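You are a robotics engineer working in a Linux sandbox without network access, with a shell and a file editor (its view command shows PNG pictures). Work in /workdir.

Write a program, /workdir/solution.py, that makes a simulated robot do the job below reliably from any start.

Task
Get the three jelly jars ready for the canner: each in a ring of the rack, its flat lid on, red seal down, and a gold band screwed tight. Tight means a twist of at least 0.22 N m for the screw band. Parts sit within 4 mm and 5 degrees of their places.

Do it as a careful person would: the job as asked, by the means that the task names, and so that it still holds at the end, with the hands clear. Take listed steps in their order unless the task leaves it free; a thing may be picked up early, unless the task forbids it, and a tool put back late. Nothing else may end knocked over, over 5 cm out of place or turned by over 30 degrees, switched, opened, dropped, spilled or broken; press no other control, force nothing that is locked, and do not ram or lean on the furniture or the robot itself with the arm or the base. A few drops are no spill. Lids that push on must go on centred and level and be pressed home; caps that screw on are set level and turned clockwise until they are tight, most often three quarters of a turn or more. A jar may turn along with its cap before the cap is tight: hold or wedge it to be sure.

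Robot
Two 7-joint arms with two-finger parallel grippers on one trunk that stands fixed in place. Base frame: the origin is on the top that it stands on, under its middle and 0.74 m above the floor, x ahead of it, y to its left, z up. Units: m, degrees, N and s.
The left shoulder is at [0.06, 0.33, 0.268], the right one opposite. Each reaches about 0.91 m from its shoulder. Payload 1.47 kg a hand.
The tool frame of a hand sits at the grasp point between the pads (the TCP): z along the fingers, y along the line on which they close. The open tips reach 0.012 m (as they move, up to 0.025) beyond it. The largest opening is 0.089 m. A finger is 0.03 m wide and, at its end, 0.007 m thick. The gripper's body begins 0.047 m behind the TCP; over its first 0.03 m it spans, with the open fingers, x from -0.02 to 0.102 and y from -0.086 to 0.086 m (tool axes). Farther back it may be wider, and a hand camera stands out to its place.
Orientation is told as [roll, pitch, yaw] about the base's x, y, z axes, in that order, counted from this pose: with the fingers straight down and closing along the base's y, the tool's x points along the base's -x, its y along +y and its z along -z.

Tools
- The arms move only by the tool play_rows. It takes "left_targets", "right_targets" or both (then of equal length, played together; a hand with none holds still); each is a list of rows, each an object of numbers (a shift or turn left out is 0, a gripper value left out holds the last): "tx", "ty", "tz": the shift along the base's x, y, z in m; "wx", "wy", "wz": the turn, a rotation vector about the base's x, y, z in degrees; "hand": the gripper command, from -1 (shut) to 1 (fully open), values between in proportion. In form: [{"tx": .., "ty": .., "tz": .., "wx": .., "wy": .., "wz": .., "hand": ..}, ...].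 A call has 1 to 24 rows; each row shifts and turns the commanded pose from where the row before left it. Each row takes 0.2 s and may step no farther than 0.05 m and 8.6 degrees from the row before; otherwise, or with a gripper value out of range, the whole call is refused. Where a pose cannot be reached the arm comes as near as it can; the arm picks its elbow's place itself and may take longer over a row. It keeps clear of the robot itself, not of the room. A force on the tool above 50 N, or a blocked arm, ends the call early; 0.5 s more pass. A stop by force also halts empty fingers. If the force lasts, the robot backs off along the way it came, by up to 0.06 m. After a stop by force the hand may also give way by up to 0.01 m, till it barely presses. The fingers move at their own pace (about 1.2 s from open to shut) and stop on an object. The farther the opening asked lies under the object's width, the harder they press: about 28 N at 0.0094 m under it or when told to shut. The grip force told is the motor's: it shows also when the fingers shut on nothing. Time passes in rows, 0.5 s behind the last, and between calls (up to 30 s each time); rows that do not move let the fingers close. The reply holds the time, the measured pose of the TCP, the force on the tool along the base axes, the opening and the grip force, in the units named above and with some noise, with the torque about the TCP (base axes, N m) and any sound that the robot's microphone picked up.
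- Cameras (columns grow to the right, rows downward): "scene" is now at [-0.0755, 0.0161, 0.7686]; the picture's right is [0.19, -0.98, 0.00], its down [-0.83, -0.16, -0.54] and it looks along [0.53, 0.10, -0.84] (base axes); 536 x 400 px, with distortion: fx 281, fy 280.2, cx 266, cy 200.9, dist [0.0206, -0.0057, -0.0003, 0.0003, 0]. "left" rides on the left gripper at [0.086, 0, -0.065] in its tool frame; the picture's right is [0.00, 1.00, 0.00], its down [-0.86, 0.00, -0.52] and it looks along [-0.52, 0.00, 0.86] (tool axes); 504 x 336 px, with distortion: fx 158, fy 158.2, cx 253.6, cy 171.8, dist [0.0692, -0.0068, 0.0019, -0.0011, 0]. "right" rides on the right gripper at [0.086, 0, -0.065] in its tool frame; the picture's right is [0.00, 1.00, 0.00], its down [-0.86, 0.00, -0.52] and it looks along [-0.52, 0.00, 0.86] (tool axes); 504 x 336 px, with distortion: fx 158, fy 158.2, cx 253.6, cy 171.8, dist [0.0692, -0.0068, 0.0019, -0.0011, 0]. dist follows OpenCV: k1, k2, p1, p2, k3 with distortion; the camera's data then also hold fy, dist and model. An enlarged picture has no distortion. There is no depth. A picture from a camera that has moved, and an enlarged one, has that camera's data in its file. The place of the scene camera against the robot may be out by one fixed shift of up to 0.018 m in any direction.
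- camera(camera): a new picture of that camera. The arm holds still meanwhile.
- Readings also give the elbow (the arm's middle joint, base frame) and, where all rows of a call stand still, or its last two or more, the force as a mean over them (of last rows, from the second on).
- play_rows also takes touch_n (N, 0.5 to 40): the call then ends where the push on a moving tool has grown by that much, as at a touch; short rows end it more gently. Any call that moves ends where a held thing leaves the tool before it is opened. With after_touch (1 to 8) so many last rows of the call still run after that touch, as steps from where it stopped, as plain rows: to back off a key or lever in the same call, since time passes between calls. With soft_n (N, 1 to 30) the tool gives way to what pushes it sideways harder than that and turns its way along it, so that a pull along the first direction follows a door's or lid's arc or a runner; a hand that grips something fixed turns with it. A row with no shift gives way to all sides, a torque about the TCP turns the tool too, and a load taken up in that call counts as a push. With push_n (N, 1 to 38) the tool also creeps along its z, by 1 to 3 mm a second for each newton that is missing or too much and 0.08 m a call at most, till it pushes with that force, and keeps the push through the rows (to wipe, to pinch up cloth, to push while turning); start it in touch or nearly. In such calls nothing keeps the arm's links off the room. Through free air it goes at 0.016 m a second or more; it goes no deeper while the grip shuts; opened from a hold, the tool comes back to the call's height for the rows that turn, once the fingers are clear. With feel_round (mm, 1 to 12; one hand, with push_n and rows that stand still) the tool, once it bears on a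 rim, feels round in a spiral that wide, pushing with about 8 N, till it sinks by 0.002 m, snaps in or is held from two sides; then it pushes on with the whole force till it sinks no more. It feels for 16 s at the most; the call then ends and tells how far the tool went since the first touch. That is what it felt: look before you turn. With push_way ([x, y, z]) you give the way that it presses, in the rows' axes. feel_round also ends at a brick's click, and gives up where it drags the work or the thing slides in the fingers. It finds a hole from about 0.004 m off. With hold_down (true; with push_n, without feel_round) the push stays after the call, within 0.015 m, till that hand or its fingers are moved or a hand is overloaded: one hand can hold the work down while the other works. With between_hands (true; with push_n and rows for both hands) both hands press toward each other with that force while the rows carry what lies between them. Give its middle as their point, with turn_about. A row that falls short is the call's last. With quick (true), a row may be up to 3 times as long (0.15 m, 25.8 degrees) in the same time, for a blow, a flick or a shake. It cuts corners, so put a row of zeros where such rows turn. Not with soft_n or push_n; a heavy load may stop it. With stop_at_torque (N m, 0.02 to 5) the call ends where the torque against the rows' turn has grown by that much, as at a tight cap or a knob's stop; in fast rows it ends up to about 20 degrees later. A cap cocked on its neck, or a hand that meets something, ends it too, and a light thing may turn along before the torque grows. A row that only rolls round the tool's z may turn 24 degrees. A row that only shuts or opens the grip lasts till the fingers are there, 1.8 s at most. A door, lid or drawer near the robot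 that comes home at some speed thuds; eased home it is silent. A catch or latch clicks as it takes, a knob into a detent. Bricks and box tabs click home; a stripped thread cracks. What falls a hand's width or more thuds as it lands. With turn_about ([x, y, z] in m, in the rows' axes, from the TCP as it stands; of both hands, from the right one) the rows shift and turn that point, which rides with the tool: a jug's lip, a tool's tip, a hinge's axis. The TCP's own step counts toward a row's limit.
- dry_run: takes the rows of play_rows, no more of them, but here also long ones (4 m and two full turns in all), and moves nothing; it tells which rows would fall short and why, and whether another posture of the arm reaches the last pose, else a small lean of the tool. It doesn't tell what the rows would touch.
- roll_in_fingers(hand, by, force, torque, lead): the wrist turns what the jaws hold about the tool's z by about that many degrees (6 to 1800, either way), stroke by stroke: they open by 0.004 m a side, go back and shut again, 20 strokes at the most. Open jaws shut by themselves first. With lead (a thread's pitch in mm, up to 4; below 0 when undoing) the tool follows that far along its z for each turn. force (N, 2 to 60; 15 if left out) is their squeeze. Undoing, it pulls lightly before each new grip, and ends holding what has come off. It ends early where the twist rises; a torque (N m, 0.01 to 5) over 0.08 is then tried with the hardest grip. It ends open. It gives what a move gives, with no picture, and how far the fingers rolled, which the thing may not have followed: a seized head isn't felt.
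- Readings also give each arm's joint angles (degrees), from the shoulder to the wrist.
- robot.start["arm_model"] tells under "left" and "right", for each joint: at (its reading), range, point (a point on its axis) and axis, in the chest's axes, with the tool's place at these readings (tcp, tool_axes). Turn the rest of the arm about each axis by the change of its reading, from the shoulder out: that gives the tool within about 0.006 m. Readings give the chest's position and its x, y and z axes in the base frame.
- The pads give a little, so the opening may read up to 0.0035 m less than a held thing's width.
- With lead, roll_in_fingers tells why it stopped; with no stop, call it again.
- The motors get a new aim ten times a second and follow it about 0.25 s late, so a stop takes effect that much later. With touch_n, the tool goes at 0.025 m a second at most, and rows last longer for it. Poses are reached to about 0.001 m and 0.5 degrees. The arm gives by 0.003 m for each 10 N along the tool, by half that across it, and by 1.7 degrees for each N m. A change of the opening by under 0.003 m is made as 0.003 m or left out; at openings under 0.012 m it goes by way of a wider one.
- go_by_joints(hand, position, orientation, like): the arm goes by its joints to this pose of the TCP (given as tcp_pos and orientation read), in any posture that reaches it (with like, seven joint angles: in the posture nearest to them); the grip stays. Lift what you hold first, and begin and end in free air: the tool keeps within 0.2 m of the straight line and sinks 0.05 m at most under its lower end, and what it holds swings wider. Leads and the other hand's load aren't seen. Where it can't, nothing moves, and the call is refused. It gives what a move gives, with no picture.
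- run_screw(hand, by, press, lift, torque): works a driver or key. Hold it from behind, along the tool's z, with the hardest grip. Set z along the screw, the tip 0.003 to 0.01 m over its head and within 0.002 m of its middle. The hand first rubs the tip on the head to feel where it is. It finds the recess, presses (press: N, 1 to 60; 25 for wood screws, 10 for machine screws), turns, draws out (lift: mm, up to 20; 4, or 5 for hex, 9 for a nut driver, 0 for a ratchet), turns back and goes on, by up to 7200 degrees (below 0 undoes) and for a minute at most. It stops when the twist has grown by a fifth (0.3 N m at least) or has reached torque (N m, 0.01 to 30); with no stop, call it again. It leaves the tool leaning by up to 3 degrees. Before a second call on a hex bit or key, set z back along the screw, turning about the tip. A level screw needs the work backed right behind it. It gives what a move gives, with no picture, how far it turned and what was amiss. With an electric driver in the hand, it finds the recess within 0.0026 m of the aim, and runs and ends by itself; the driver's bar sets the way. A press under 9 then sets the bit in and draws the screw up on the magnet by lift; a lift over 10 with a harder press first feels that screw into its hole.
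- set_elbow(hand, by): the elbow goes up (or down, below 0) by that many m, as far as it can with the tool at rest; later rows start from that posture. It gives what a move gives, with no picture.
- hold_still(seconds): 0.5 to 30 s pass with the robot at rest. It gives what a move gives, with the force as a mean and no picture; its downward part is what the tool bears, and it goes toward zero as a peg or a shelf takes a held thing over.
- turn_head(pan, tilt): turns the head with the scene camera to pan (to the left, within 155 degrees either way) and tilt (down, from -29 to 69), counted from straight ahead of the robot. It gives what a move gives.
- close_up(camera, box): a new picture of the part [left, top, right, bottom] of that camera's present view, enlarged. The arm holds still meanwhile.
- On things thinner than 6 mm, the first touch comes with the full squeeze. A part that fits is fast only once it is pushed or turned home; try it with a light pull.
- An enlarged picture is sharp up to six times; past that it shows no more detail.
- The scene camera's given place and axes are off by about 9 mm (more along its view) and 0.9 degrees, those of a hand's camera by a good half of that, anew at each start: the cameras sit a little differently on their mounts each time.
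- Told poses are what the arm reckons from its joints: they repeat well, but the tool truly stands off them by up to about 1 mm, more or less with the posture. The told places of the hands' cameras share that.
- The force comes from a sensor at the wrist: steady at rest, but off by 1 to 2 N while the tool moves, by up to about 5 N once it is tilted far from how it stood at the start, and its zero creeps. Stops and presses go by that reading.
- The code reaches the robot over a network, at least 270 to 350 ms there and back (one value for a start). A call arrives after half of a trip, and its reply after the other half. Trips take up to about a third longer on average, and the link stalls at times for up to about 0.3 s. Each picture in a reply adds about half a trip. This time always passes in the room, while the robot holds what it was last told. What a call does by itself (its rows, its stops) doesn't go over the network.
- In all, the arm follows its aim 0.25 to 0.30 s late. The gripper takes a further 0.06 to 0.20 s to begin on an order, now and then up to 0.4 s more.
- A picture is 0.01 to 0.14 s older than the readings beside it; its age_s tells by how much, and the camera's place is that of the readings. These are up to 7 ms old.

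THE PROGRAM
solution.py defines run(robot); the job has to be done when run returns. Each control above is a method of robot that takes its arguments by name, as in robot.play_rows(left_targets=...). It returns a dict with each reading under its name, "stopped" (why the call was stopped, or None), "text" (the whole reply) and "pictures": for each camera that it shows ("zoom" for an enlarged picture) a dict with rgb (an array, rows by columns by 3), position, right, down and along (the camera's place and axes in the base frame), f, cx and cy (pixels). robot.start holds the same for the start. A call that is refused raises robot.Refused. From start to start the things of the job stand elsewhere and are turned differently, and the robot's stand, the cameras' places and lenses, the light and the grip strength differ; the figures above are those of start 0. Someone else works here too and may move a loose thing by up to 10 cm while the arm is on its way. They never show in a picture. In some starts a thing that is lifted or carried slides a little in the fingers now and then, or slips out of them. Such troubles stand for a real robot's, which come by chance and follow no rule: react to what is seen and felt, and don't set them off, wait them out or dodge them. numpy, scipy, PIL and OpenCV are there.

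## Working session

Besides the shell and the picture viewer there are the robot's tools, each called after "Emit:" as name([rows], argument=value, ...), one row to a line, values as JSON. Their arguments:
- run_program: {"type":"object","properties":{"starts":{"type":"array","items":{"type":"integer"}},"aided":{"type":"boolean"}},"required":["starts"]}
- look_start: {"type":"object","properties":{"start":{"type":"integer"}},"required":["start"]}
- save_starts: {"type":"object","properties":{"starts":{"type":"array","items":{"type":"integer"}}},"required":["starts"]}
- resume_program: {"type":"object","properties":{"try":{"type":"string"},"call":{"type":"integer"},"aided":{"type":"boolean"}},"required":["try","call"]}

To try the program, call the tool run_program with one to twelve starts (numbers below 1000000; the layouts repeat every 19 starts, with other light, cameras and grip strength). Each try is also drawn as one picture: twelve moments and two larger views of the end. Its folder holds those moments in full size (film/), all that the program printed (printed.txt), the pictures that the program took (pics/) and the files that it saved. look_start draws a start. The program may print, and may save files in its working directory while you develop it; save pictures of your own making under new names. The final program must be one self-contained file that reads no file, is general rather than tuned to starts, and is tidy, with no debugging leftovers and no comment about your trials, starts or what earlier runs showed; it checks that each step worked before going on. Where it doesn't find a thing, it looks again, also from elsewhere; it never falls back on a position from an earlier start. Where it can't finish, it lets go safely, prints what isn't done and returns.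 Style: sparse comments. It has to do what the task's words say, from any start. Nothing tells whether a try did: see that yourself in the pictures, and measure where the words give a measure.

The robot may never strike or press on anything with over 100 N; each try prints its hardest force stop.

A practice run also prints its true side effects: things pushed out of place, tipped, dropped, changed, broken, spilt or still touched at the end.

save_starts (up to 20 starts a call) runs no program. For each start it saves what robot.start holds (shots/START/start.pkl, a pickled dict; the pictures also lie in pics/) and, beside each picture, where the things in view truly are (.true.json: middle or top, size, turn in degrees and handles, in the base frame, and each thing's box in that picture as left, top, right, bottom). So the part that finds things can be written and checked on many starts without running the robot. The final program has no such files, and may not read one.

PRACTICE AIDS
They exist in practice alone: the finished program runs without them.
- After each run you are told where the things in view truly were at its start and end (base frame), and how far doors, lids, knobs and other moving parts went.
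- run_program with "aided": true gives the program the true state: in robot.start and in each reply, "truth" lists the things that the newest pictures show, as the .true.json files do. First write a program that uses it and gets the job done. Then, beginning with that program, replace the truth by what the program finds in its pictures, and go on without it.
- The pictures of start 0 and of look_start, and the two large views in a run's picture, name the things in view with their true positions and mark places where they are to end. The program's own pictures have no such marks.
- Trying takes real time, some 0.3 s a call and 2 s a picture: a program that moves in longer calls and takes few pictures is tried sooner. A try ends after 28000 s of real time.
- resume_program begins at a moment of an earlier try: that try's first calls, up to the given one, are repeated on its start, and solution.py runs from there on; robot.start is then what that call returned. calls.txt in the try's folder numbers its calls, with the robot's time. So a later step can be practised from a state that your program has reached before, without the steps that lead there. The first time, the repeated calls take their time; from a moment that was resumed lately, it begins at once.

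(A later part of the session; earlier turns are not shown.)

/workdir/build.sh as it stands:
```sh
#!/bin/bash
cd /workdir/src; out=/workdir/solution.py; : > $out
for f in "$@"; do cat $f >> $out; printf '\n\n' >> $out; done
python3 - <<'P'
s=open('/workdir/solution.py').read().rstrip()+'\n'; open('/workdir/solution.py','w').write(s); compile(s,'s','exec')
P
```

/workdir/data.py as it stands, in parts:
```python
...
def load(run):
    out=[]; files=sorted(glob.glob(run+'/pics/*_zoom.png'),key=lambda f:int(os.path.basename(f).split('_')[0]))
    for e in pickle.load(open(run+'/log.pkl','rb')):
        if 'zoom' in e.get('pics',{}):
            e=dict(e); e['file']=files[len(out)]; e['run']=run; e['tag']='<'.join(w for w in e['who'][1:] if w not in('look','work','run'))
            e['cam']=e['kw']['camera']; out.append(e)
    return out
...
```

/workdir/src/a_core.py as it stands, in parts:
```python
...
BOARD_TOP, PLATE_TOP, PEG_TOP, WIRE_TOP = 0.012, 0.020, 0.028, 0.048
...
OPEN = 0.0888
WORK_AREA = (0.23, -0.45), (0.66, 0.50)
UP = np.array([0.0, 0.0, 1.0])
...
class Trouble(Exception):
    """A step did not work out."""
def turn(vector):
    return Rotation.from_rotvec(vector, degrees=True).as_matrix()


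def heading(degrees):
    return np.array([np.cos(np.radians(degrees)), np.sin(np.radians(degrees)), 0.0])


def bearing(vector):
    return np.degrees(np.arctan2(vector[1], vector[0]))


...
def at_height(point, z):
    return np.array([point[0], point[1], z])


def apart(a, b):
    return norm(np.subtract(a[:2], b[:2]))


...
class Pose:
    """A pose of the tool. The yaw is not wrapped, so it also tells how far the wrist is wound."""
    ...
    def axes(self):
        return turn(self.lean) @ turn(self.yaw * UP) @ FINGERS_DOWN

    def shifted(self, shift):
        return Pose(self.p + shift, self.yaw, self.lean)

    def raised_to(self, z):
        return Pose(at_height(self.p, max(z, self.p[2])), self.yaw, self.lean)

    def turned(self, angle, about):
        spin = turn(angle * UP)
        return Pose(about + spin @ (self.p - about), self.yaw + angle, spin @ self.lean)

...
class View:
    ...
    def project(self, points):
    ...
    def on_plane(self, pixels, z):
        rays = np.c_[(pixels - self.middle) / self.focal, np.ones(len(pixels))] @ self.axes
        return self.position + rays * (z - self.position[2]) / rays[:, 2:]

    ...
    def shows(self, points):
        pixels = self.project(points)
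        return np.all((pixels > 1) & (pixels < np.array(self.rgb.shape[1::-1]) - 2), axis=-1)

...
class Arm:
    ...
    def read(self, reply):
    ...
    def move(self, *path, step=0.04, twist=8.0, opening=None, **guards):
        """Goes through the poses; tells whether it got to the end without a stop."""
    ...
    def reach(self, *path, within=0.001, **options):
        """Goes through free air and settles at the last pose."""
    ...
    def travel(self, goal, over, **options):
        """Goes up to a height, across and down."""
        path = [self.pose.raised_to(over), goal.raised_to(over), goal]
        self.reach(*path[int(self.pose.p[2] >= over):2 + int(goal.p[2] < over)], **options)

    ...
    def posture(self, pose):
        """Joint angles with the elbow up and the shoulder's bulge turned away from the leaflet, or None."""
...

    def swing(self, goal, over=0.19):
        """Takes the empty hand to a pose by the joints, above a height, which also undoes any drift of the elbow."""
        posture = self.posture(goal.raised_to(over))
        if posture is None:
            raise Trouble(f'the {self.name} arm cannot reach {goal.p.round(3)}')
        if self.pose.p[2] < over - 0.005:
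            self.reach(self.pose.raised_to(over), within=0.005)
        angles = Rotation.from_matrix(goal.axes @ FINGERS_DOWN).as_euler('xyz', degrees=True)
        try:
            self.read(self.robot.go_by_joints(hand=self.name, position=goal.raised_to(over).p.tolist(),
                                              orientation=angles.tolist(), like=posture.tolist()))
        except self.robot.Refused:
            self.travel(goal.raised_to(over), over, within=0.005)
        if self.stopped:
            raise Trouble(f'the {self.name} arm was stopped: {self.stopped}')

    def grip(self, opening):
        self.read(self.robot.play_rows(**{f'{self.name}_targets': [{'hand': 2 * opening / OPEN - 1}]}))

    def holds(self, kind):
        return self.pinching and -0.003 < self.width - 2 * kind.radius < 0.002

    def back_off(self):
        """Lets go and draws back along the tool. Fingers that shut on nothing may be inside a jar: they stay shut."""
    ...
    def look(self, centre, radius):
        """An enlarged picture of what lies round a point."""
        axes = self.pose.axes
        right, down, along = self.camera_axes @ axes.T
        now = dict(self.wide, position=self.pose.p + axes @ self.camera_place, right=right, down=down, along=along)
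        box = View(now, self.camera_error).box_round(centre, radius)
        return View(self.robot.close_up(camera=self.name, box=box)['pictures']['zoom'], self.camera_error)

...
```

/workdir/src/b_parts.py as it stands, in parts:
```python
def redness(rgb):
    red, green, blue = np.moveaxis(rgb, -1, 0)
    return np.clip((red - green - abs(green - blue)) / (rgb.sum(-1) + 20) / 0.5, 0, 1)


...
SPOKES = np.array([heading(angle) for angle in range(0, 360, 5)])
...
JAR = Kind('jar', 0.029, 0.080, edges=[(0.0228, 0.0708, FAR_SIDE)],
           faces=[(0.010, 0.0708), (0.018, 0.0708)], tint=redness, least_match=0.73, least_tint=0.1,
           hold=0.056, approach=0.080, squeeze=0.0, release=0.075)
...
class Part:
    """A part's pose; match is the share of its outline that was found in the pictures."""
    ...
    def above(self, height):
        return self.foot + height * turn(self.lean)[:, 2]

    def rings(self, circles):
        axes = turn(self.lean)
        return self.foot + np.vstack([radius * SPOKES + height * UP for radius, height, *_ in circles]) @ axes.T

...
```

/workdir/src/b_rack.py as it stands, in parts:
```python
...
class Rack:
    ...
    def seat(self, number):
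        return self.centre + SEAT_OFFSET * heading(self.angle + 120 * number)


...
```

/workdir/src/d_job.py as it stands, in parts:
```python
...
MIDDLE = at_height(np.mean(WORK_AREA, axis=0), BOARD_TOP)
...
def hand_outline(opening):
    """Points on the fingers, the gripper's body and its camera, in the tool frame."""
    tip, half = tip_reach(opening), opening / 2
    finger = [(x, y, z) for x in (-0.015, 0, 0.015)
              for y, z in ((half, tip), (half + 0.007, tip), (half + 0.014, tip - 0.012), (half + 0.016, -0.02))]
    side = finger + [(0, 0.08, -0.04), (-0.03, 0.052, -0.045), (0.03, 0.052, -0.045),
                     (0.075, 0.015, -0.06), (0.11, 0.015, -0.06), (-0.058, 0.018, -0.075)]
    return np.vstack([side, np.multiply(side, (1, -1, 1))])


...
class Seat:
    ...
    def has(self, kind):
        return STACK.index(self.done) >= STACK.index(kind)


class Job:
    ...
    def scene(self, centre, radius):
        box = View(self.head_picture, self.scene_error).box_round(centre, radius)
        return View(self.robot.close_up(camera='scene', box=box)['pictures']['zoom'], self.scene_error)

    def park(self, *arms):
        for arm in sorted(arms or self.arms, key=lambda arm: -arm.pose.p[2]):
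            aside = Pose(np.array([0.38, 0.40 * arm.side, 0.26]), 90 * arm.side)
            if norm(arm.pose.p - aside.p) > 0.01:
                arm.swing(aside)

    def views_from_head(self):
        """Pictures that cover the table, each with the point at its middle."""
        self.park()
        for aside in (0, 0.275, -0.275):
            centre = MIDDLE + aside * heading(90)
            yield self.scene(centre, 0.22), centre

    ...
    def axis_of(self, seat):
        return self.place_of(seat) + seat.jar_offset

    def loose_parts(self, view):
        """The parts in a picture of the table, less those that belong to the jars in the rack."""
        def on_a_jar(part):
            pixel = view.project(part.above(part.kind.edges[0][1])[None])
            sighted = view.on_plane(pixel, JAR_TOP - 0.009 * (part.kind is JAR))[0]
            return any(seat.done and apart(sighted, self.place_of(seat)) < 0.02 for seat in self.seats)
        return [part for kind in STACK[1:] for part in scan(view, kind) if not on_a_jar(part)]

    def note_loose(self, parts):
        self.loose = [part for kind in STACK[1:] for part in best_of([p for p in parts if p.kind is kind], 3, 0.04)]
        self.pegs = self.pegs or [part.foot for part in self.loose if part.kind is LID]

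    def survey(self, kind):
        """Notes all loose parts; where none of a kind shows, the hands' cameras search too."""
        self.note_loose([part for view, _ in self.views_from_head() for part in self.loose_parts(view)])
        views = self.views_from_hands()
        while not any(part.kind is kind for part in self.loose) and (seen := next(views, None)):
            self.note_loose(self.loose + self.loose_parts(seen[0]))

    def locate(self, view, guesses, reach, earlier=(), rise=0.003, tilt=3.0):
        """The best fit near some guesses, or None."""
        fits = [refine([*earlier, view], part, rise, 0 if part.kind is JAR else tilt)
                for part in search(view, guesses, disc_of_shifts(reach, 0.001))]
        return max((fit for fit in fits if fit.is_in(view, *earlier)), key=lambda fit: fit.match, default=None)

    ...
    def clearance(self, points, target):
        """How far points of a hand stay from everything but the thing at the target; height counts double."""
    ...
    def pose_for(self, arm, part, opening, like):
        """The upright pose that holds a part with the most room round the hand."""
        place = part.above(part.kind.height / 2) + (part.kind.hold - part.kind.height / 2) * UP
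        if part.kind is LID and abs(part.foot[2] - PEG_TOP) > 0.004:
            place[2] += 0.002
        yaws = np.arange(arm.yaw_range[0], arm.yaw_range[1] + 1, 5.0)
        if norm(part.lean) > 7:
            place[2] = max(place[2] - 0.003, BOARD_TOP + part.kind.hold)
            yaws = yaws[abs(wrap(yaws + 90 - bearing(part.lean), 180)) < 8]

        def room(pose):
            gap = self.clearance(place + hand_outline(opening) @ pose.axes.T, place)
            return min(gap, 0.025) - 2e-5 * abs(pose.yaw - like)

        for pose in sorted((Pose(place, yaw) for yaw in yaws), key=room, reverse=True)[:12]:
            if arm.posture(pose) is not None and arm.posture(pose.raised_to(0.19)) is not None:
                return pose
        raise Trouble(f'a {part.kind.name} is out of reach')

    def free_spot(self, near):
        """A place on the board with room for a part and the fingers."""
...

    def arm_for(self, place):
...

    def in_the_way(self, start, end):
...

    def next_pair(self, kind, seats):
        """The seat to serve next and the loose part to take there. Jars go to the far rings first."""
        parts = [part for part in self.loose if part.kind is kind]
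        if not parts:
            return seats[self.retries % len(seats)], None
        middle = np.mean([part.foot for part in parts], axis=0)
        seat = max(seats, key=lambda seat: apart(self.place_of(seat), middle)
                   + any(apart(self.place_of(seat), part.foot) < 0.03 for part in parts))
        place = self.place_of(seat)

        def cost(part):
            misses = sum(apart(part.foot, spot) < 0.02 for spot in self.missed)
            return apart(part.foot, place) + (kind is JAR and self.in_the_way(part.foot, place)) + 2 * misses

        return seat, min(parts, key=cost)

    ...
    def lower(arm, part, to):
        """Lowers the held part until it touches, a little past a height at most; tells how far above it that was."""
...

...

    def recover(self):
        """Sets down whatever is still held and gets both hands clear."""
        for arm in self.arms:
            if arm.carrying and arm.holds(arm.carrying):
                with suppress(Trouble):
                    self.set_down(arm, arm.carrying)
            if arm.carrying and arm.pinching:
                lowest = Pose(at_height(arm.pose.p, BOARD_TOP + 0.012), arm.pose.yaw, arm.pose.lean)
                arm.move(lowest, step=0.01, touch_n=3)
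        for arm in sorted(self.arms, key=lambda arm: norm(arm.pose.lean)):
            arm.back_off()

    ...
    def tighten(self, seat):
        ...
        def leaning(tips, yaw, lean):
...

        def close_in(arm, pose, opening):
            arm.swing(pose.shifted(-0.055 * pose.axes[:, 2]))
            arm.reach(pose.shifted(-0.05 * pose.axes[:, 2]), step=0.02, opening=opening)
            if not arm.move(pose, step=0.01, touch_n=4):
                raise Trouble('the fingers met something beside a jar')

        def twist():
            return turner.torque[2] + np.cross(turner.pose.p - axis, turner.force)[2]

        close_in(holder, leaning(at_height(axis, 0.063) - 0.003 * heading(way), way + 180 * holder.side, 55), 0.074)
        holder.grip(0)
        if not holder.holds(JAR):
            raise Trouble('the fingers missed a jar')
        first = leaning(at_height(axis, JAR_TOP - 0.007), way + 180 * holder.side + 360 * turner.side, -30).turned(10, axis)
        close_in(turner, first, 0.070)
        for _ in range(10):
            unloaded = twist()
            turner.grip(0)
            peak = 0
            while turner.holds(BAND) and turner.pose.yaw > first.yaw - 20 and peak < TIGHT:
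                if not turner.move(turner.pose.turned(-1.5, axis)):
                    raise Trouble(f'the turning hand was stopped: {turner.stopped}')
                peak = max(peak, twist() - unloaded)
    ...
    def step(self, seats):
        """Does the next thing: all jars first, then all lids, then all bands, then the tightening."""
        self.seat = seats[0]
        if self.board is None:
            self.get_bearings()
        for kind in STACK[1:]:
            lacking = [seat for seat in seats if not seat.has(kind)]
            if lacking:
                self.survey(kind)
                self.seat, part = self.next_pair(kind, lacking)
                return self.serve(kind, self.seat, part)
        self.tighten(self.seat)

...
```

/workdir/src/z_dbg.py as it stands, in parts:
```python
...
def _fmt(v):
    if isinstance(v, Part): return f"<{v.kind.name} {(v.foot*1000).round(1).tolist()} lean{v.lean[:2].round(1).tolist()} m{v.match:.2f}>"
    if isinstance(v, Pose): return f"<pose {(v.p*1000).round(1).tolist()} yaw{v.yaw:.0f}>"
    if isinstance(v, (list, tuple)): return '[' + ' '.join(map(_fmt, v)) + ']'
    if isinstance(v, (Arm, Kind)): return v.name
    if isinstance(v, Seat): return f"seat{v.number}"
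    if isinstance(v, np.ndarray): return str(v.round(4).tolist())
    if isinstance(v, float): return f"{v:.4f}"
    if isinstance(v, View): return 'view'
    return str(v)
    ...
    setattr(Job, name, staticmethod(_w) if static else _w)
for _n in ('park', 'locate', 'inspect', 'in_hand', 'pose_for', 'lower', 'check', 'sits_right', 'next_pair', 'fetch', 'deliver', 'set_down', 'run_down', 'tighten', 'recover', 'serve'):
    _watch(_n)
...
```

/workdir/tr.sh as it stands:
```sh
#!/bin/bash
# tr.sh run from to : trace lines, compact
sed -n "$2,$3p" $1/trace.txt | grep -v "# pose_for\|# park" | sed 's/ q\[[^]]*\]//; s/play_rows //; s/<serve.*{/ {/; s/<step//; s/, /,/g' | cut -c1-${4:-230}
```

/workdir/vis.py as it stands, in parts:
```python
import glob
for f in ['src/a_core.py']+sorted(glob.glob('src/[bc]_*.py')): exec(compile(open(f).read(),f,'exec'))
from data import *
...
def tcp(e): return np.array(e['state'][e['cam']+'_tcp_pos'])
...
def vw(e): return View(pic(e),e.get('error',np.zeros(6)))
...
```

View /workdir/pics/a.png

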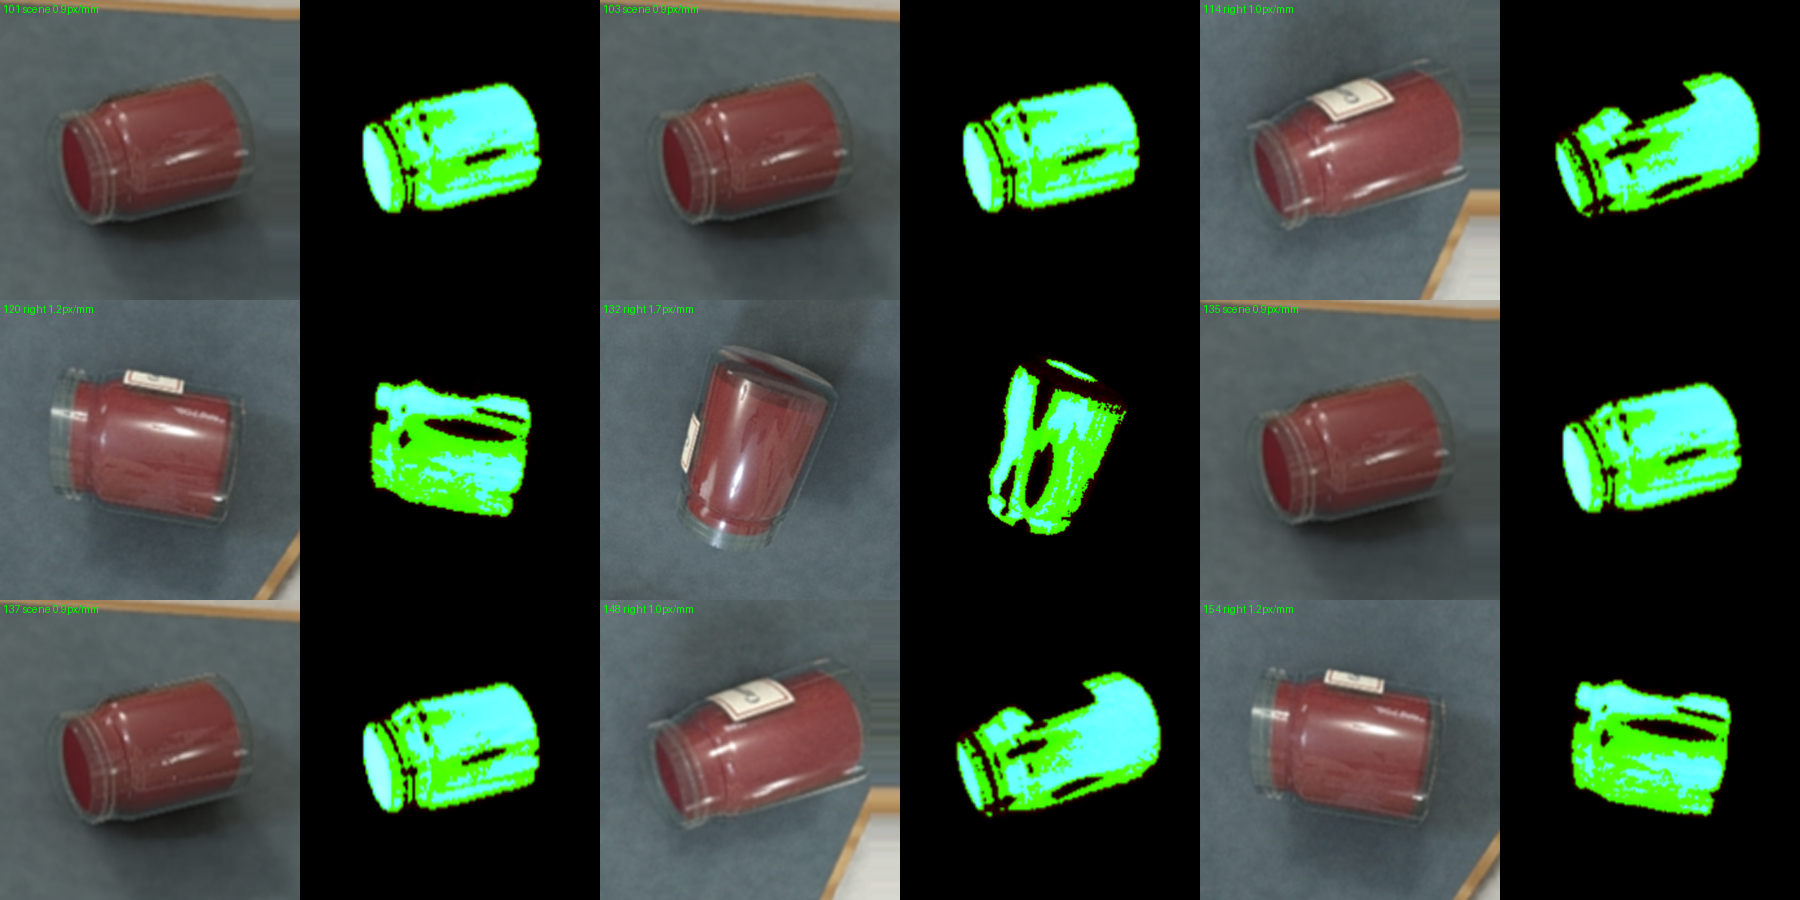

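```bash
cd /workdir && cat > src/b_toppled.py <<'E'
JELLY = [(0.0252, 0.005), (0.0255, 0.058), (0.0228, 0.064), (0.0228, 0.0708)]
GLASS = [(0.031, 0.0), (0.031, 0.075)]


def red_patch(view, upright, near=None):
    """The pixels round the largest red thing on the table, or near a point, that is none of the upright jars."""
    red = (redness(view.rgb.astype(np.float32)) > 0.15).astype(np.uint8)
    red = cv2.morphologyEx(cv2.morphologyEx(red, cv2.MORPH_OPEN, np.ones((3, 3))), cv2.MORPH_CLOSE, np.ones((9, 9)))
    for jar in upright:
        cv2.fillConvexPoly(red, cv2.convexHull(view.project(jar.rings(GLASS)).astype(np.int32)), 0)
    patches = []
    for contour in cv2.findContours(red, cv2.RETR_EXTERNAL, cv2.CHAIN_APPROX_SIMPLE)[0]:
        points = view.on_plane(contour[:, 0], BOARD_TOP + JAR.radius)
        wanted = np.all((WORK_AREA[0] < points[:, :2]) & (points[:, :2] < WORK_AREA[1]), axis=1).mean() > 0.5
        if wanted and (near is None or apart(points.mean(0), near) < 0.04):
            patches.append((cv2.contourArea(cv2.convexHull(points[:, :2].astype(np.float32))), contour[:, 0]))
    area, patch = max(patches, key=lambda patch: patch[0], default=(0, None))
    return patch if area > 0.0015 else None


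def fit_toppled(sights):
    """The jar whose jelly covers the red patches of some (view, patch) pairs; its narrow end is the mouth."""
    ways = SPOKES[::2, :2].T
    first = np.mean([view.on_plane(patch, BOARD_TOP + JAR.radius).mean(0) for view, patch in sights], axis=0)

    def jar_of(x):
        lean = np.array([100 * x[3], 100 * x[4], 0])
        return Part(JAR, x[:3] - JAR.height / 2 * turn(lean)[:, 2], lean)

    def miss(x):
        points = jar_of(x).rings(JELLY)
        gaps = [((view.project(points) @ ways).max(0) - (patch @ ways).max(0) - 0.3)
                * ((first - view.position) @ view.axes[2]) / view.focal[0] for view, patch in sights]
        return np.r_[np.concatenate(gaps) / 0.001, (x[2] - first[2]) / 0.01]

    fits = [least_squares(miss, np.r_[first, 0.8 * heading(way)[:2]], loss='soft_l1', x_scale=[0.01] * 3 + [0.3] * 2)
            for way in range(0, 360, 45)]
    if DEBUG: print(sorted({(round(f.cost/len(f.fun),2), round(norm(f.x[3:])*100/3)*3, round(bearing(f.x[3:])/10)*10) for f in fits})[:3])
    best = min(fits, key=lambda fit: fit.cost)
    jar = jar_of(best.x)
    jar.match = np.mean(abs(best.fun) < 2)
    return jar
E
cat > t1.py <<'E'
from vis import *
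import vis; vis.DEBUG=True
D=load('runs/022_start15')
c=np.array([.462,-.205,.041]); S={}
up=[Part(JAR,np.array([.348,.025,.02])),Part(JAR,np.array([.427,.071,.02]))]
for e in D:
    if e['n'] in (101,103,114,120,132,148):
        v=vw(e); p=red_patch(v,up); S[e['n']]=(v,p)
        j=fit_toppled([(v,p)]); print(e['n'],j.above(.04),norm(j.lean).round(1),bearing(j.lean).round(1),j.match)
for ns in ((103,120),(120,132),(103,120,132),(103,114,120)):
    j=fit_toppled([S[n] for n in ns]); print(ns,j.above(.04),norm(j.lean).round(1),bearing(j.lean).round(1),j.match)
E
time python3 t1.py
```

```text
[(np.float64(0.07), 90, -160), (np.float64(0.15), 132, 170), (np.float64(0.18), 48, -10)]
101 [ 0.465  -0.2041  0.035 ] 89.0 -158.7 1.0
[(np.float64(0.08), 90, -160), (np.float64(0.15), 225, -10), (np.float64(0.19), 48, -10)]
103 [ 0.4652 -0.2041  0.035 ] 88.7 -158.4 1.0
[(np.float64(0.11), 45, 60), (np.float64(0.15), 87, -160), (np.float64(0.6), 90, 20)]
114 [ 0.4618 -0.2099  0.0378] 43.8 56.6 1.0
[(np.float64(0.14), 87, -160), (np.float64(0.14), 90, -160), (np.float64(0.25), 78, 20)]
120 [ 0.4606 -0.2026  0.0336] 88.5 -158.7 1.0
[(np.float64(0.21), 87, -160), (np.float64(0.73), 87, 20), (np.float64(4.26), 105, 100)]
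132 [ 0.4593 -0.1989  0.0335] 86.8 -160.0 0.9459459459459459
[(np.float64(0.12), 45, 60), (np.float64(0.18), 87, -160), (np.float64(0.64), 90, 20)]
148 [ 0.4617 -0.2105  0.0373] 44.0 57.1 1.0
[(np.float64(0.27), 90, -160), (np.float64(0.57), 87, 20), (np.float64(0.58), 87, 20)]
(103, 120) [ 0.4614 -0.2028  0.0394] 88.8 -158.2 0.9863013698630136
[(np.float64(0.53), 84, -160), (np.float64(0.9), 87, 20), (np.float64(0.91), 81, 20)]
(120, 132) [ 0.4603 -0.2016  0.0372] 83.3 -159.2 0.863013698630137
[(np.float64(0.52), 87, -160), (np.float64(0.82), 87, 20), (np.float64(5.02), 93, -50)]
(103, 120, 132) [ 0.461  -0.2024  0.0399] 88.0 -158.6 0.8623853211009175
[(np.float64(0.35), 90, -160), (np.float64(0.62), 87, 20)]
(103, 114, 120) [ 0.461  -0.2028  0.0396] 89.8 -159.0 0.963302752293578
real	0m2.089s
user	0m2.224s
sys	0m0.040s
```

```bash
cd /workdir && cat > t2.py <<'E'
from vis import *
import vis; vis.DEBUG=False
data=[]
for r in sorted(glob.glob('runs/022_start*')):
    for e in load(r):
        if e['n']>100 or not e['tag'].startswith(('fetch','views_from_head<survey')): continue
        v=vw(e); T=[Part(JAR,np.array(t['centre'])-[0,0,.04]) for t in e['truth'] if t['name']=='jelly jar' and t['tilt']<2]
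        for j in T:
            if not v.shows(j.rings(GLASS)).all() or apart(j.foot,[.4,.025])<.1: continue
            if e['cam']!='scene' and apart(j.foot,tcp(e))>.02: continue
            h=lambda k: cv2.convexHull(v.project(k.rings(GLASS)).astype(np.float32))
            if any(cv2.intersectConvexConvex(h(j),h(k))[0]>0 for k in T if k is not j): continue
            p=red_patch(v,[k for k in T if k is not j],j.above(.04) if e['cam']=='scene' else None)
            if p is not None: data.append((v,p,j,e['cam']))
D=load('runs/022_start15'); lean=90*heading(-159); J=Part(JAR,np.array([.4615,-.204,.041])-.04*turn(lean)[:,2],lean)
lying=[(vw(e),red_patch(vw(e),[],J.above(.04)),J,'lying') for e in D if e['n'] in (101,114,120,132)]
print(len(data),sum(d[3]=='scene' for d in data))
ways=SPOKES[::2,:2].T
def res(x,data):
    prof=[(x[0],x[1]),(x[2],x[3]),(.0228,.0708)]; out=[]
    for v,p,j,c in data:
        g=((v.project(j.rings(prof))@ways).max(0)-(p@ways).max(0)-.3)*((j.above(.04)-v.position)@v.axes[2])/v.focal[0]
        g=g-ways.T@(ways@g)/18
        out.append(g*1000)
    return np.concatenate(out)
for name,d in (('scene',[d for d in data if d[3]=='scene']),('hand',[d for d in data if d[3]!='scene']),('lying',lying)):
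    f=least_squares(res,[.025,.005,.025,.058],args=(d,),loss='soft_l1',x_scale=.001,f_scale=.5); print(name,f.x*1000,np.median(abs(f.fun)),np.percentile(abs(f.fun),95))
E
python3 t2.py
```

```text
68 48
scene [23.0188  1.5939 25.498  46.3338] 0.7594202031189459 5.320909919864903
hand [19.6025 41.3074 21.8825 90.7721] 0.8570810275344005 3.6886917493214657
lying [24.8264  7.2786 25.6572 48.3135] 0.6226497032246077 1.4985691035000268
```

```bash
cd /workdir && python3 - <<'E'
def sub(path, old, new, count=1):
    s=open(path).read(); assert old in s, old; open(path,'w').write(s.replace(old,new,count))
T='src/b_toppled.py'
sub(T,"JELLY = [(0.0252, 0.005), (0.0255, 0.058), (0.0228, 0.064), (0.0228, 0.0708)]","JELLY = [(0.0248, 0.007), (0.0255, 0.052), (0.0228, 0.0708)]")
s=open(T).read(); s=''.join(l for l in s.splitlines(True) if 'DEBUG' not in l); open(T,'w').write(s)
A='src/a_core.py'
sub(A,'''    def grip(self, opening):''','''    def close_in(self, pose, opening):
        """Brings the open fingers round something, along the tool's own axis."""
        self.swing(pose.shifted(-0.06 * pose.axes[:, 2]))
        self.reach(pose.shifted(-0.055 * pose.axes[:, 2]), step=0.02, opening=opening)
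        if not self.move(pose, step=0.01, touch_n=4) and norm(self.pose.p - pose.p) > 0.003:
            raise Trouble(f'the {self.name} fingers met something on their way in')

    def grip(self, opening):''')
sub(A,'''    def swing(self, goal, over=0.19):''','''    def can_take(self, pose):
        return self.posture(pose) is not None and self.posture(pose.raised_to(0.19)) is not None

    def swing(self, goal, over=0.19):''')
J='src/d_job.py'
sub(J,'''        def close_in(arm, pose, opening):
            arm.swing(pose.shifted(-0.055 * pose.axes[:, 2]))
            arm.reach(pose.shifted(-0.05 * pose.axes[:, 2]), step=0.02, opening=opening)
            if not arm.move(pose, step=0.01, touch_n=4):
                raise Trouble('the fingers met something beside a jar')

''','')
sub(J,"close_in(holder, leaning(","holder.close_in(leaning(")
sub(J,"close_in(turner, first, 0.070)","turner.close_in(first, 0.070)")
sub(J,"if arm.posture(pose) is not None and arm.posture(pose.raised_to(0.19)) is not None:","if arm.can_take(pose):")
sub(J,'''                     (0.075, 0.015, -0.06), (0.11, 0.015, -0.06), (-0.058, 0.018, -0.075)]''',
'''                     (0.07, 0.015, -0.05), (0.105, 0.015, -0.05), (-0.058, 0.018, -0.075)]
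    side += [(x, 0.04, z) for x in (-0.055, 0.055) for z in (-0.13, -0.2, -0.28)]''')
sub(J,'Points on the fingers, the gripper\'s body and its camera, in the tool frame.','Points on the fingers, the gripper\'s body, its camera and the wrist, in the tool frame.')
sub(J,'''    def locate(self, view''','''    def find_toppled(self):
        """A jar that shows only as a red patch, with its pose from several sides, or None."""
        upright = [part for part in self.loose if part.kind is JAR and not self.misses(part)]
        upright += [Part(JAR, self.axis_of(seat)) for seat in self.seats if seat.done]
        for view, _ in self.views_from_head():
            if (patch := red_patch(view, upright)) is not None:
                break
        else:
            return None
        place = view.on_plane(patch, BOARD_TOP + JAR.radius).mean(0)
        arm, views = self.arm_for(place), [self.scene(place, 0.1)]
        for yaw in (50, 150, 250):
            arm.swing(Pose(at_height(place, 0.19), (yaw + 15 * (self.retries % 3)) * arm.side))
            views.append(arm.look(place, 0.09))
        sights = [(view, patch) for view in views if (patch := red_patch(view, upright, place)) is not None]
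        jar = fit_toppled(sights) if len(sights) > 2 else None
        return jar if jar and jar.match > 0.6 else None

    def locate(self, view''')
sub(J,'''        def cost(part):
            misses = sum(apart(part.foot, spot) < 0.02 for spot in self.missed)
            return apart(part.foot, place) + (kind is JAR and self.in_the_way(part.foot, place)) + 2 * misses
''','''        def cost(part):
            return apart(part.foot, place) + (kind is JAR and self.in_the_way(part.foot, place)) + 2 * self.misses(part)
''')
sub(J,'''    def next_pair(self''','''    def misses(self, part):
        return sum(apart(part.foot, spot) < 0.02 for spot in self.missed)

    def next_pair(self''')
sub(J,'''    def recover(self):''','''    def roomiest(self, choices, opening):
        """The (arm, pose) with the most room round a leaning hand, among those within reach."""
        def room(choice):
            pose = choice[1]
            points = pose.p + hand_outline(opening) @ pose.axes.T
            over_board = 4 * (points[:, 2].min() - min(BOARD_TOP, pose.p[2] - JAR.radius - 0.003))
            return min(self.clearance(points, pose.p), over_board, 0.025)

        for arm, pose in sorted(choices, key=lambda choice: -round(room(choice), 3)):
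            if room((arm, pose)) > -0.003 and arm.can_take(pose):
                return arm, pose
        raise Trouble('there is no room to stand a jar up')

    def stand_up(self, jar):
        """Takes a toppled jar at a slant, turns it upright in the air and sets it on the board."""
        hold = 0.05
        self.loose = [part for part in self.loose if part.kind is not JAR or not self.misses(part)]
        place, near = jar.above(hold) + 0.003 * UP, self.arm_for(jar.foot)
        grasps = [(arm, Pose(place, yaw, share * jar.lean))
                  for arm in sorted(self.arms, key=lambda arm: arm is not near) for share in (0.55, 0.5, 0.6, 0.4, 0.33)
                  for yaw in bearing(jar.lean) + 90 + 180 * np.arange(-3, 3) if 0 < yaw * arm.side < 300]
        arm, grasp = self.roomiest(grasps, OPEN)
        spot = self.free_spot(place)
        level = Pose(spot + hold * UP, grasp.yaw, grasp.lean - jar.lean)
        turns = [angle for angle in sorted(range(-180, 181, 20), key=abs) if 0 < (grasp.yaw + angle) * arm.side < 300]
        goal = self.roomiest([(arm, level.turned(angle, spot)) for angle in turns], JAR.release)[1]
        self.park(*(other for other in self.arms if other is not arm))
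        arm.close_in(grasp, OPEN)
        arm.grip(JAR.squeeze)
        if not arm.holds(JAR):
            raise Trouble('the fingers missed a jar')
        arm.carrying = JAR
        arm.travel(goal.raised_to(0.1), 0.17, step=0.02, twist=6, within=0.002)
        self.lower(arm, Part(JAR, arm.pose.p - (hold - 0.004) * UP), BOARD_TOP)
        arm.back_off()

    def recover(self):''')
sub(J,'''    def survey(self, kind):
        """Notes all loose parts; where none of a kind shows, the hands' cameras search too."""
        self.note_loose([part for view, _ in self.views_from_head() for part in self.loose_parts(view)])
        views''','''    def survey(self):
        self.note_loose([part for view, _ in self.views_from_head() for part in self.loose_parts(view)])

    def look_around(self, kind):
        """Searches with the hands' cameras until a loose part of a kind is known."""
        views''')
sub(J,'''                self.survey(kind)
''','''                self.survey()
                if kind is JAR and self.retries and (jar := self.find_toppled()):
                    return self.stand_up(jar)
                self.look_around(kind)
''')
sub('src/z_dbg.py',"'recover', 'serve')","'recover', 'serve', 'find_toppled', 'roomiest', 'stand_up')")
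sub('src/z_dbg.py','''yaw{v.yaw:.0f}>"''','''yaw{v.yaw:.0f} lean{v.lean[:2].round().tolist()}>"''')
E
cat > src/z_stop.py <<'E'
_step2 = Job.step
def _stopper(self, seats):
    if all(s.has(STOP_AT) for s in self.seats): raise KeyboardInterrupt
    return _step2(self, seats)
Job.step = _stopper
_run2 = run
def run(robot):
    with suppress(KeyboardInterrupt): _run2(robot)
E
echo "STOP_AT = JAR" > src/y_stop.py
python3 resume.py runs/022_start15 98 && ./build.sh a_core.py b_parts.py b_rack.py b_toppled.py d_job.py y_res.py y_stop.py z_dbg.py z_stop.py
```

```text
(no output)
```

Emit:
resume_program(try="runs/022_start15", call=98, aided=true)

```text
start 15: the program ran to its end; ended at 265 s after 46 calls; force stops 0; side effects: none; picture: runs/023_start15/film.png
truly, at the start (base frame, m): jelly jar middle [0.335, -0.265, 0.052], turned -70.0 degrees; flat lid middle [0.485, 0.175, 0.03], turned 90.0 degrees; jelly jar middle [0.494, -0.261, 0.052], turned 153.0 degrees; flat lid middle [0.485, 0.243, 0.03], turned 90.0 degrees; jelly jar middle [0.384, -0.158, 0.052], turned -24.0 degrees; flat lid middle [0.485, 0.311, 0.03], turned 90.0 degrees; screw band middle [0.411, 0.182, 0.02], turned 12.0 degrees; screw band middle [0.296, 0.29, 0.02], turned 7.0 degrees; screw band middle [0.378, 0.399, 0.008], turned -84.0 degrees; canning rack middle [0.4, 0.025, 0.03], turned 90.0 degrees; leaflet middle [0.17, 0.025, 0.133], turned 90.0 degrees; parts board middle [0.43, 0.025, 0.014], turned 90.0 degrees
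truly, at the end (base frame, m): jelly jar middle [0.347, 0.026, 0.06], turned -70.0 degrees; flat lid middle [0.485, 0.175, 0.03], turned 90.0 degrees; jelly jar middle [0.426, -0.02, 0.06], turned 54.0 degrees; flat lid middle [0.485, 0.243, 0.03], turned 90.0 degrees; jelly jar middle [0.427, 0.07, 0.06], turned -25.0 degrees; flat lid middle [0.485, 0.311, 0.03], turned 90.0 degrees; screw band middle [0.411, 0.182, 0.02], turned 12.0 degrees; screw band middle [0.296, 0.29, 0.02], turned 7.0 degrees; screw band middle [0.378, 0.399, 0.008], turned -84.0 degrees; canning rack middle [0.4, 0.025, 0.03], turned 90.0 degrees; parts board middle [0.43, 0.025, 0.014], turned 90.0 degrees; leaflet middle [0.17, 0.025, 0.133], turned 90.0 degrees
```

```bash
cd /workdir && n=$(grep -n "# find_toppled" runs/023_start15/trace.txt | head -1 | cut -d: -f1); ./tr.sh runs/023_start15 $n $((n+28)) 190; ls runs/023_start15/film
```

```text
   # find_toppled -> <jar [475.5,-241.0,40.5] lean[-83.2,-31.5] m0.97>
   # roomiest -> [right <pose [457.8,-194.2,44.4] yaw-249 lean[-46.0,-17.0]>]
   # roomiest -> [right <pose [460.0,-190.0,62.0] yaw-249 lean[37.0,14.0]>]
112 go_by_joints swing<close_in<stand_up  t197.5 r [0.4421,-0.1522,0.1897] [-0.3,49.0,110.5] F[-0.1,-0.3,0.0] T[0.03,-0.02,0.02] w0.0736 g0.1  
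113 move<reach<close_in<stand_up {} t200.0 r [0.4429,-0.1553,0.0807] [0.6,49.0,111.1] F[0.1,-0.3,0.2] T[0.03,0.01,0.01] w0.0888 g0.0  
114 move<close_in<stand_up {'touch_n': 4} t203.5 r [0.4583,-0.1942,0.0445] [-0.3,48.7,110.5] F[0.0,-0.3,0.6] T[0.08,0.01,0.02] w0.0888 g0.0  
        jar [0.462,-0.205,0.041] y-159.0 t90
115 grip<stand_up<_stopper {} t206.0 r [0.4583,-0.1942,0.0446] [-0.3,48.7,110.5] F[0.5,-0.1,0.9] T[0.09,-0.03,0.06] w0.0579 g27.7  
        jar [0.462,-0.205,0.041] y-159.0 t90
116 move<reach<travel<stand_up {} t211.7 r [0.4597,-0.1895,0.1693] [0.3,-39.8,110.7] F[-0.2,0.1,-2.4] T[-0.05,-0.04,0.0] w0.0579 g27.0  
        jar [0.459,-0.187,0.158] y129.0 t2
117 move<reach<travel<stand_up {} t213.8 r [0.4591,-0.1893,0.0995] [0.0,-40.2,110.9] F[-0.2,0.3,-1.9] T[-0.12,-0.06,0.0] w0.0576 g27.4  
        jar [0.458,-0.187,0.085] y133.0 t1
118 move<lower<stand_up {'touch_n': 4} t217.3 r [0.4591,-0.1896,0.0664] [0.0,-40.2,110.9] F[-0.3,0.5,-1.9] T[-0.13,-0.07,0.0] w0.0576 g27.5 stopped in row 14 (right hand): the force on the t
        jar [0.458,-0.187,0.052] y133.0 t1
   # lower right -> 0.0084
119 grip<back_off<stand_up {} t218.8 r [0.4595,-0.1895,0.0663] [0.0,-40.2,110.9] F[-0.2,0.2,0.7] T[-0.08,-0.06,-0.01] w0.0744 g0.0  
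        jar [0.459,-0.187,0.052] y134.0 t0
120 move<back_off<stand_up {} t220.7 r [0.4732,-0.2259,0.1124] [-0.2,-40.1,110.9] F[0.0,0.1,0.7] T[-0.07,-0.04,0.01] w0.0744 g0.0  
   # stand_up -> None
   # STEP at call 120 [('jar',False),('jar',False),(None,False)]
121 move<reach<swing<park {} t222.4 r [0.4733,-0.2261,0.1902] [-0.2,-40.1,110.9] F[-0.1,0.5,0.7] T[-0.12,-0.04,0.02] w0.0744 g0.0  
122 go_by_joints swing<park<views_from_head<survey  t225.9 r [0.3802,-0.3997,0.2595] [-0.1,-0.1,-90.0] F[-0.1,-0.1,0.5] T[0.01,-0.01,0.01] w0.0744 g0.1  
123 close_up scene<views_from_head<survey 
124 close_up scene<views_from_head<survey 
125 close_up scene<views_from_head<survey 
   # note_loose -> [<jar [459.5,-187.0,12.0] lean[0.0,0.0] m0.96> <lid [485.5,176.0,28.0] lean[0.0,0.0] m0.99> <lid [485.5,244.0,28.0] lean[0.0,0.0] m0.99> <lid [486.0,312.0,28.0] lean[0.0,0
00_0s.png
01_19s.png
02_37s.png
03_54s.png
04_72s.png
05_91s.png
06_108s.png
07_131s.png
08_157s.png
09_191s.png
10_233s.png
11_265s.png
```

```bash
cd /workdir && cat > src/z_drop.py <<'E'
_carry = Job.carry
_drops = {}
def _dropper(self, arm, kind, goal, over):
    import random
    if 'rng' not in _drops: _drops['rng'] = random.Random(int(abs(self.scene_error[0]) * 1e7) + SEED)
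    rng = _drops['rng']; key = (kind.name, self.seat.number)
    if kind.name in DROP and key not in _drops and apart(goal, self.rack.centre) < 0.07:
        _drops[key] = 1
        share = rng.uniform(*SHARE)
        p = at_height(arm.pose.p + share * (goal - arm.pose.p), over + kind.hold)
        near = apart(p, self.rack.centre) < 0.12
        yaw = rng.uniform(*arm.yaw_range)
        lean = (rng.uniform(0, 8) if near else rng.uniform(*LEAN)) * heading(yaw + rng.choice((90, -90)))
        pose = Pose(p, yaw, lean)
        if not arm.can_take(pose) or self.clearance(p + hand_outline(0.075) @ pose.axes.T, p) < 0.005: pose = Pose(p, arm.pose.yaw)
        arm.travel(pose, p[2], step=0.02, within=0.003)
        arm.grip(0.075); arm.read(self.robot.hold_still(seconds=2))
        arm.move(arm.pose.raised_to(0.19))
        self.park(); self.scene(MIDDLE, 0.36)
        t = [t for t in SPY.truth if kind.name in t['name'] and apart(t['centre'], p) < 0.4]
        t = min(t, key=lambda t: apart(t['centre'], p) - (t['tilt'] > 3)) if t else None
        print('drop', kind.name, p[:2].round(3), '->', t and (t['centre'], t['tilt']), 'call', SPY.n)
        self.seat.failures -= 1
        raise Trouble('x')
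    return _carry(self, arm, kind, goal, over)
Job.carry = _dropper
E
cat > src/y_stop.py <<'E'
STOP_AT = JAR; DROP = ('jar',); SHARE = (0.05, 0.55); LEAN = (28, 42); SEED = 0
E
./build.sh a_core.py b_parts.py b_rack.py b_toppled.py d_job.py y_stop.py z_dbg.py z_stop.py z_drop.py
```

```text
(no output)
```

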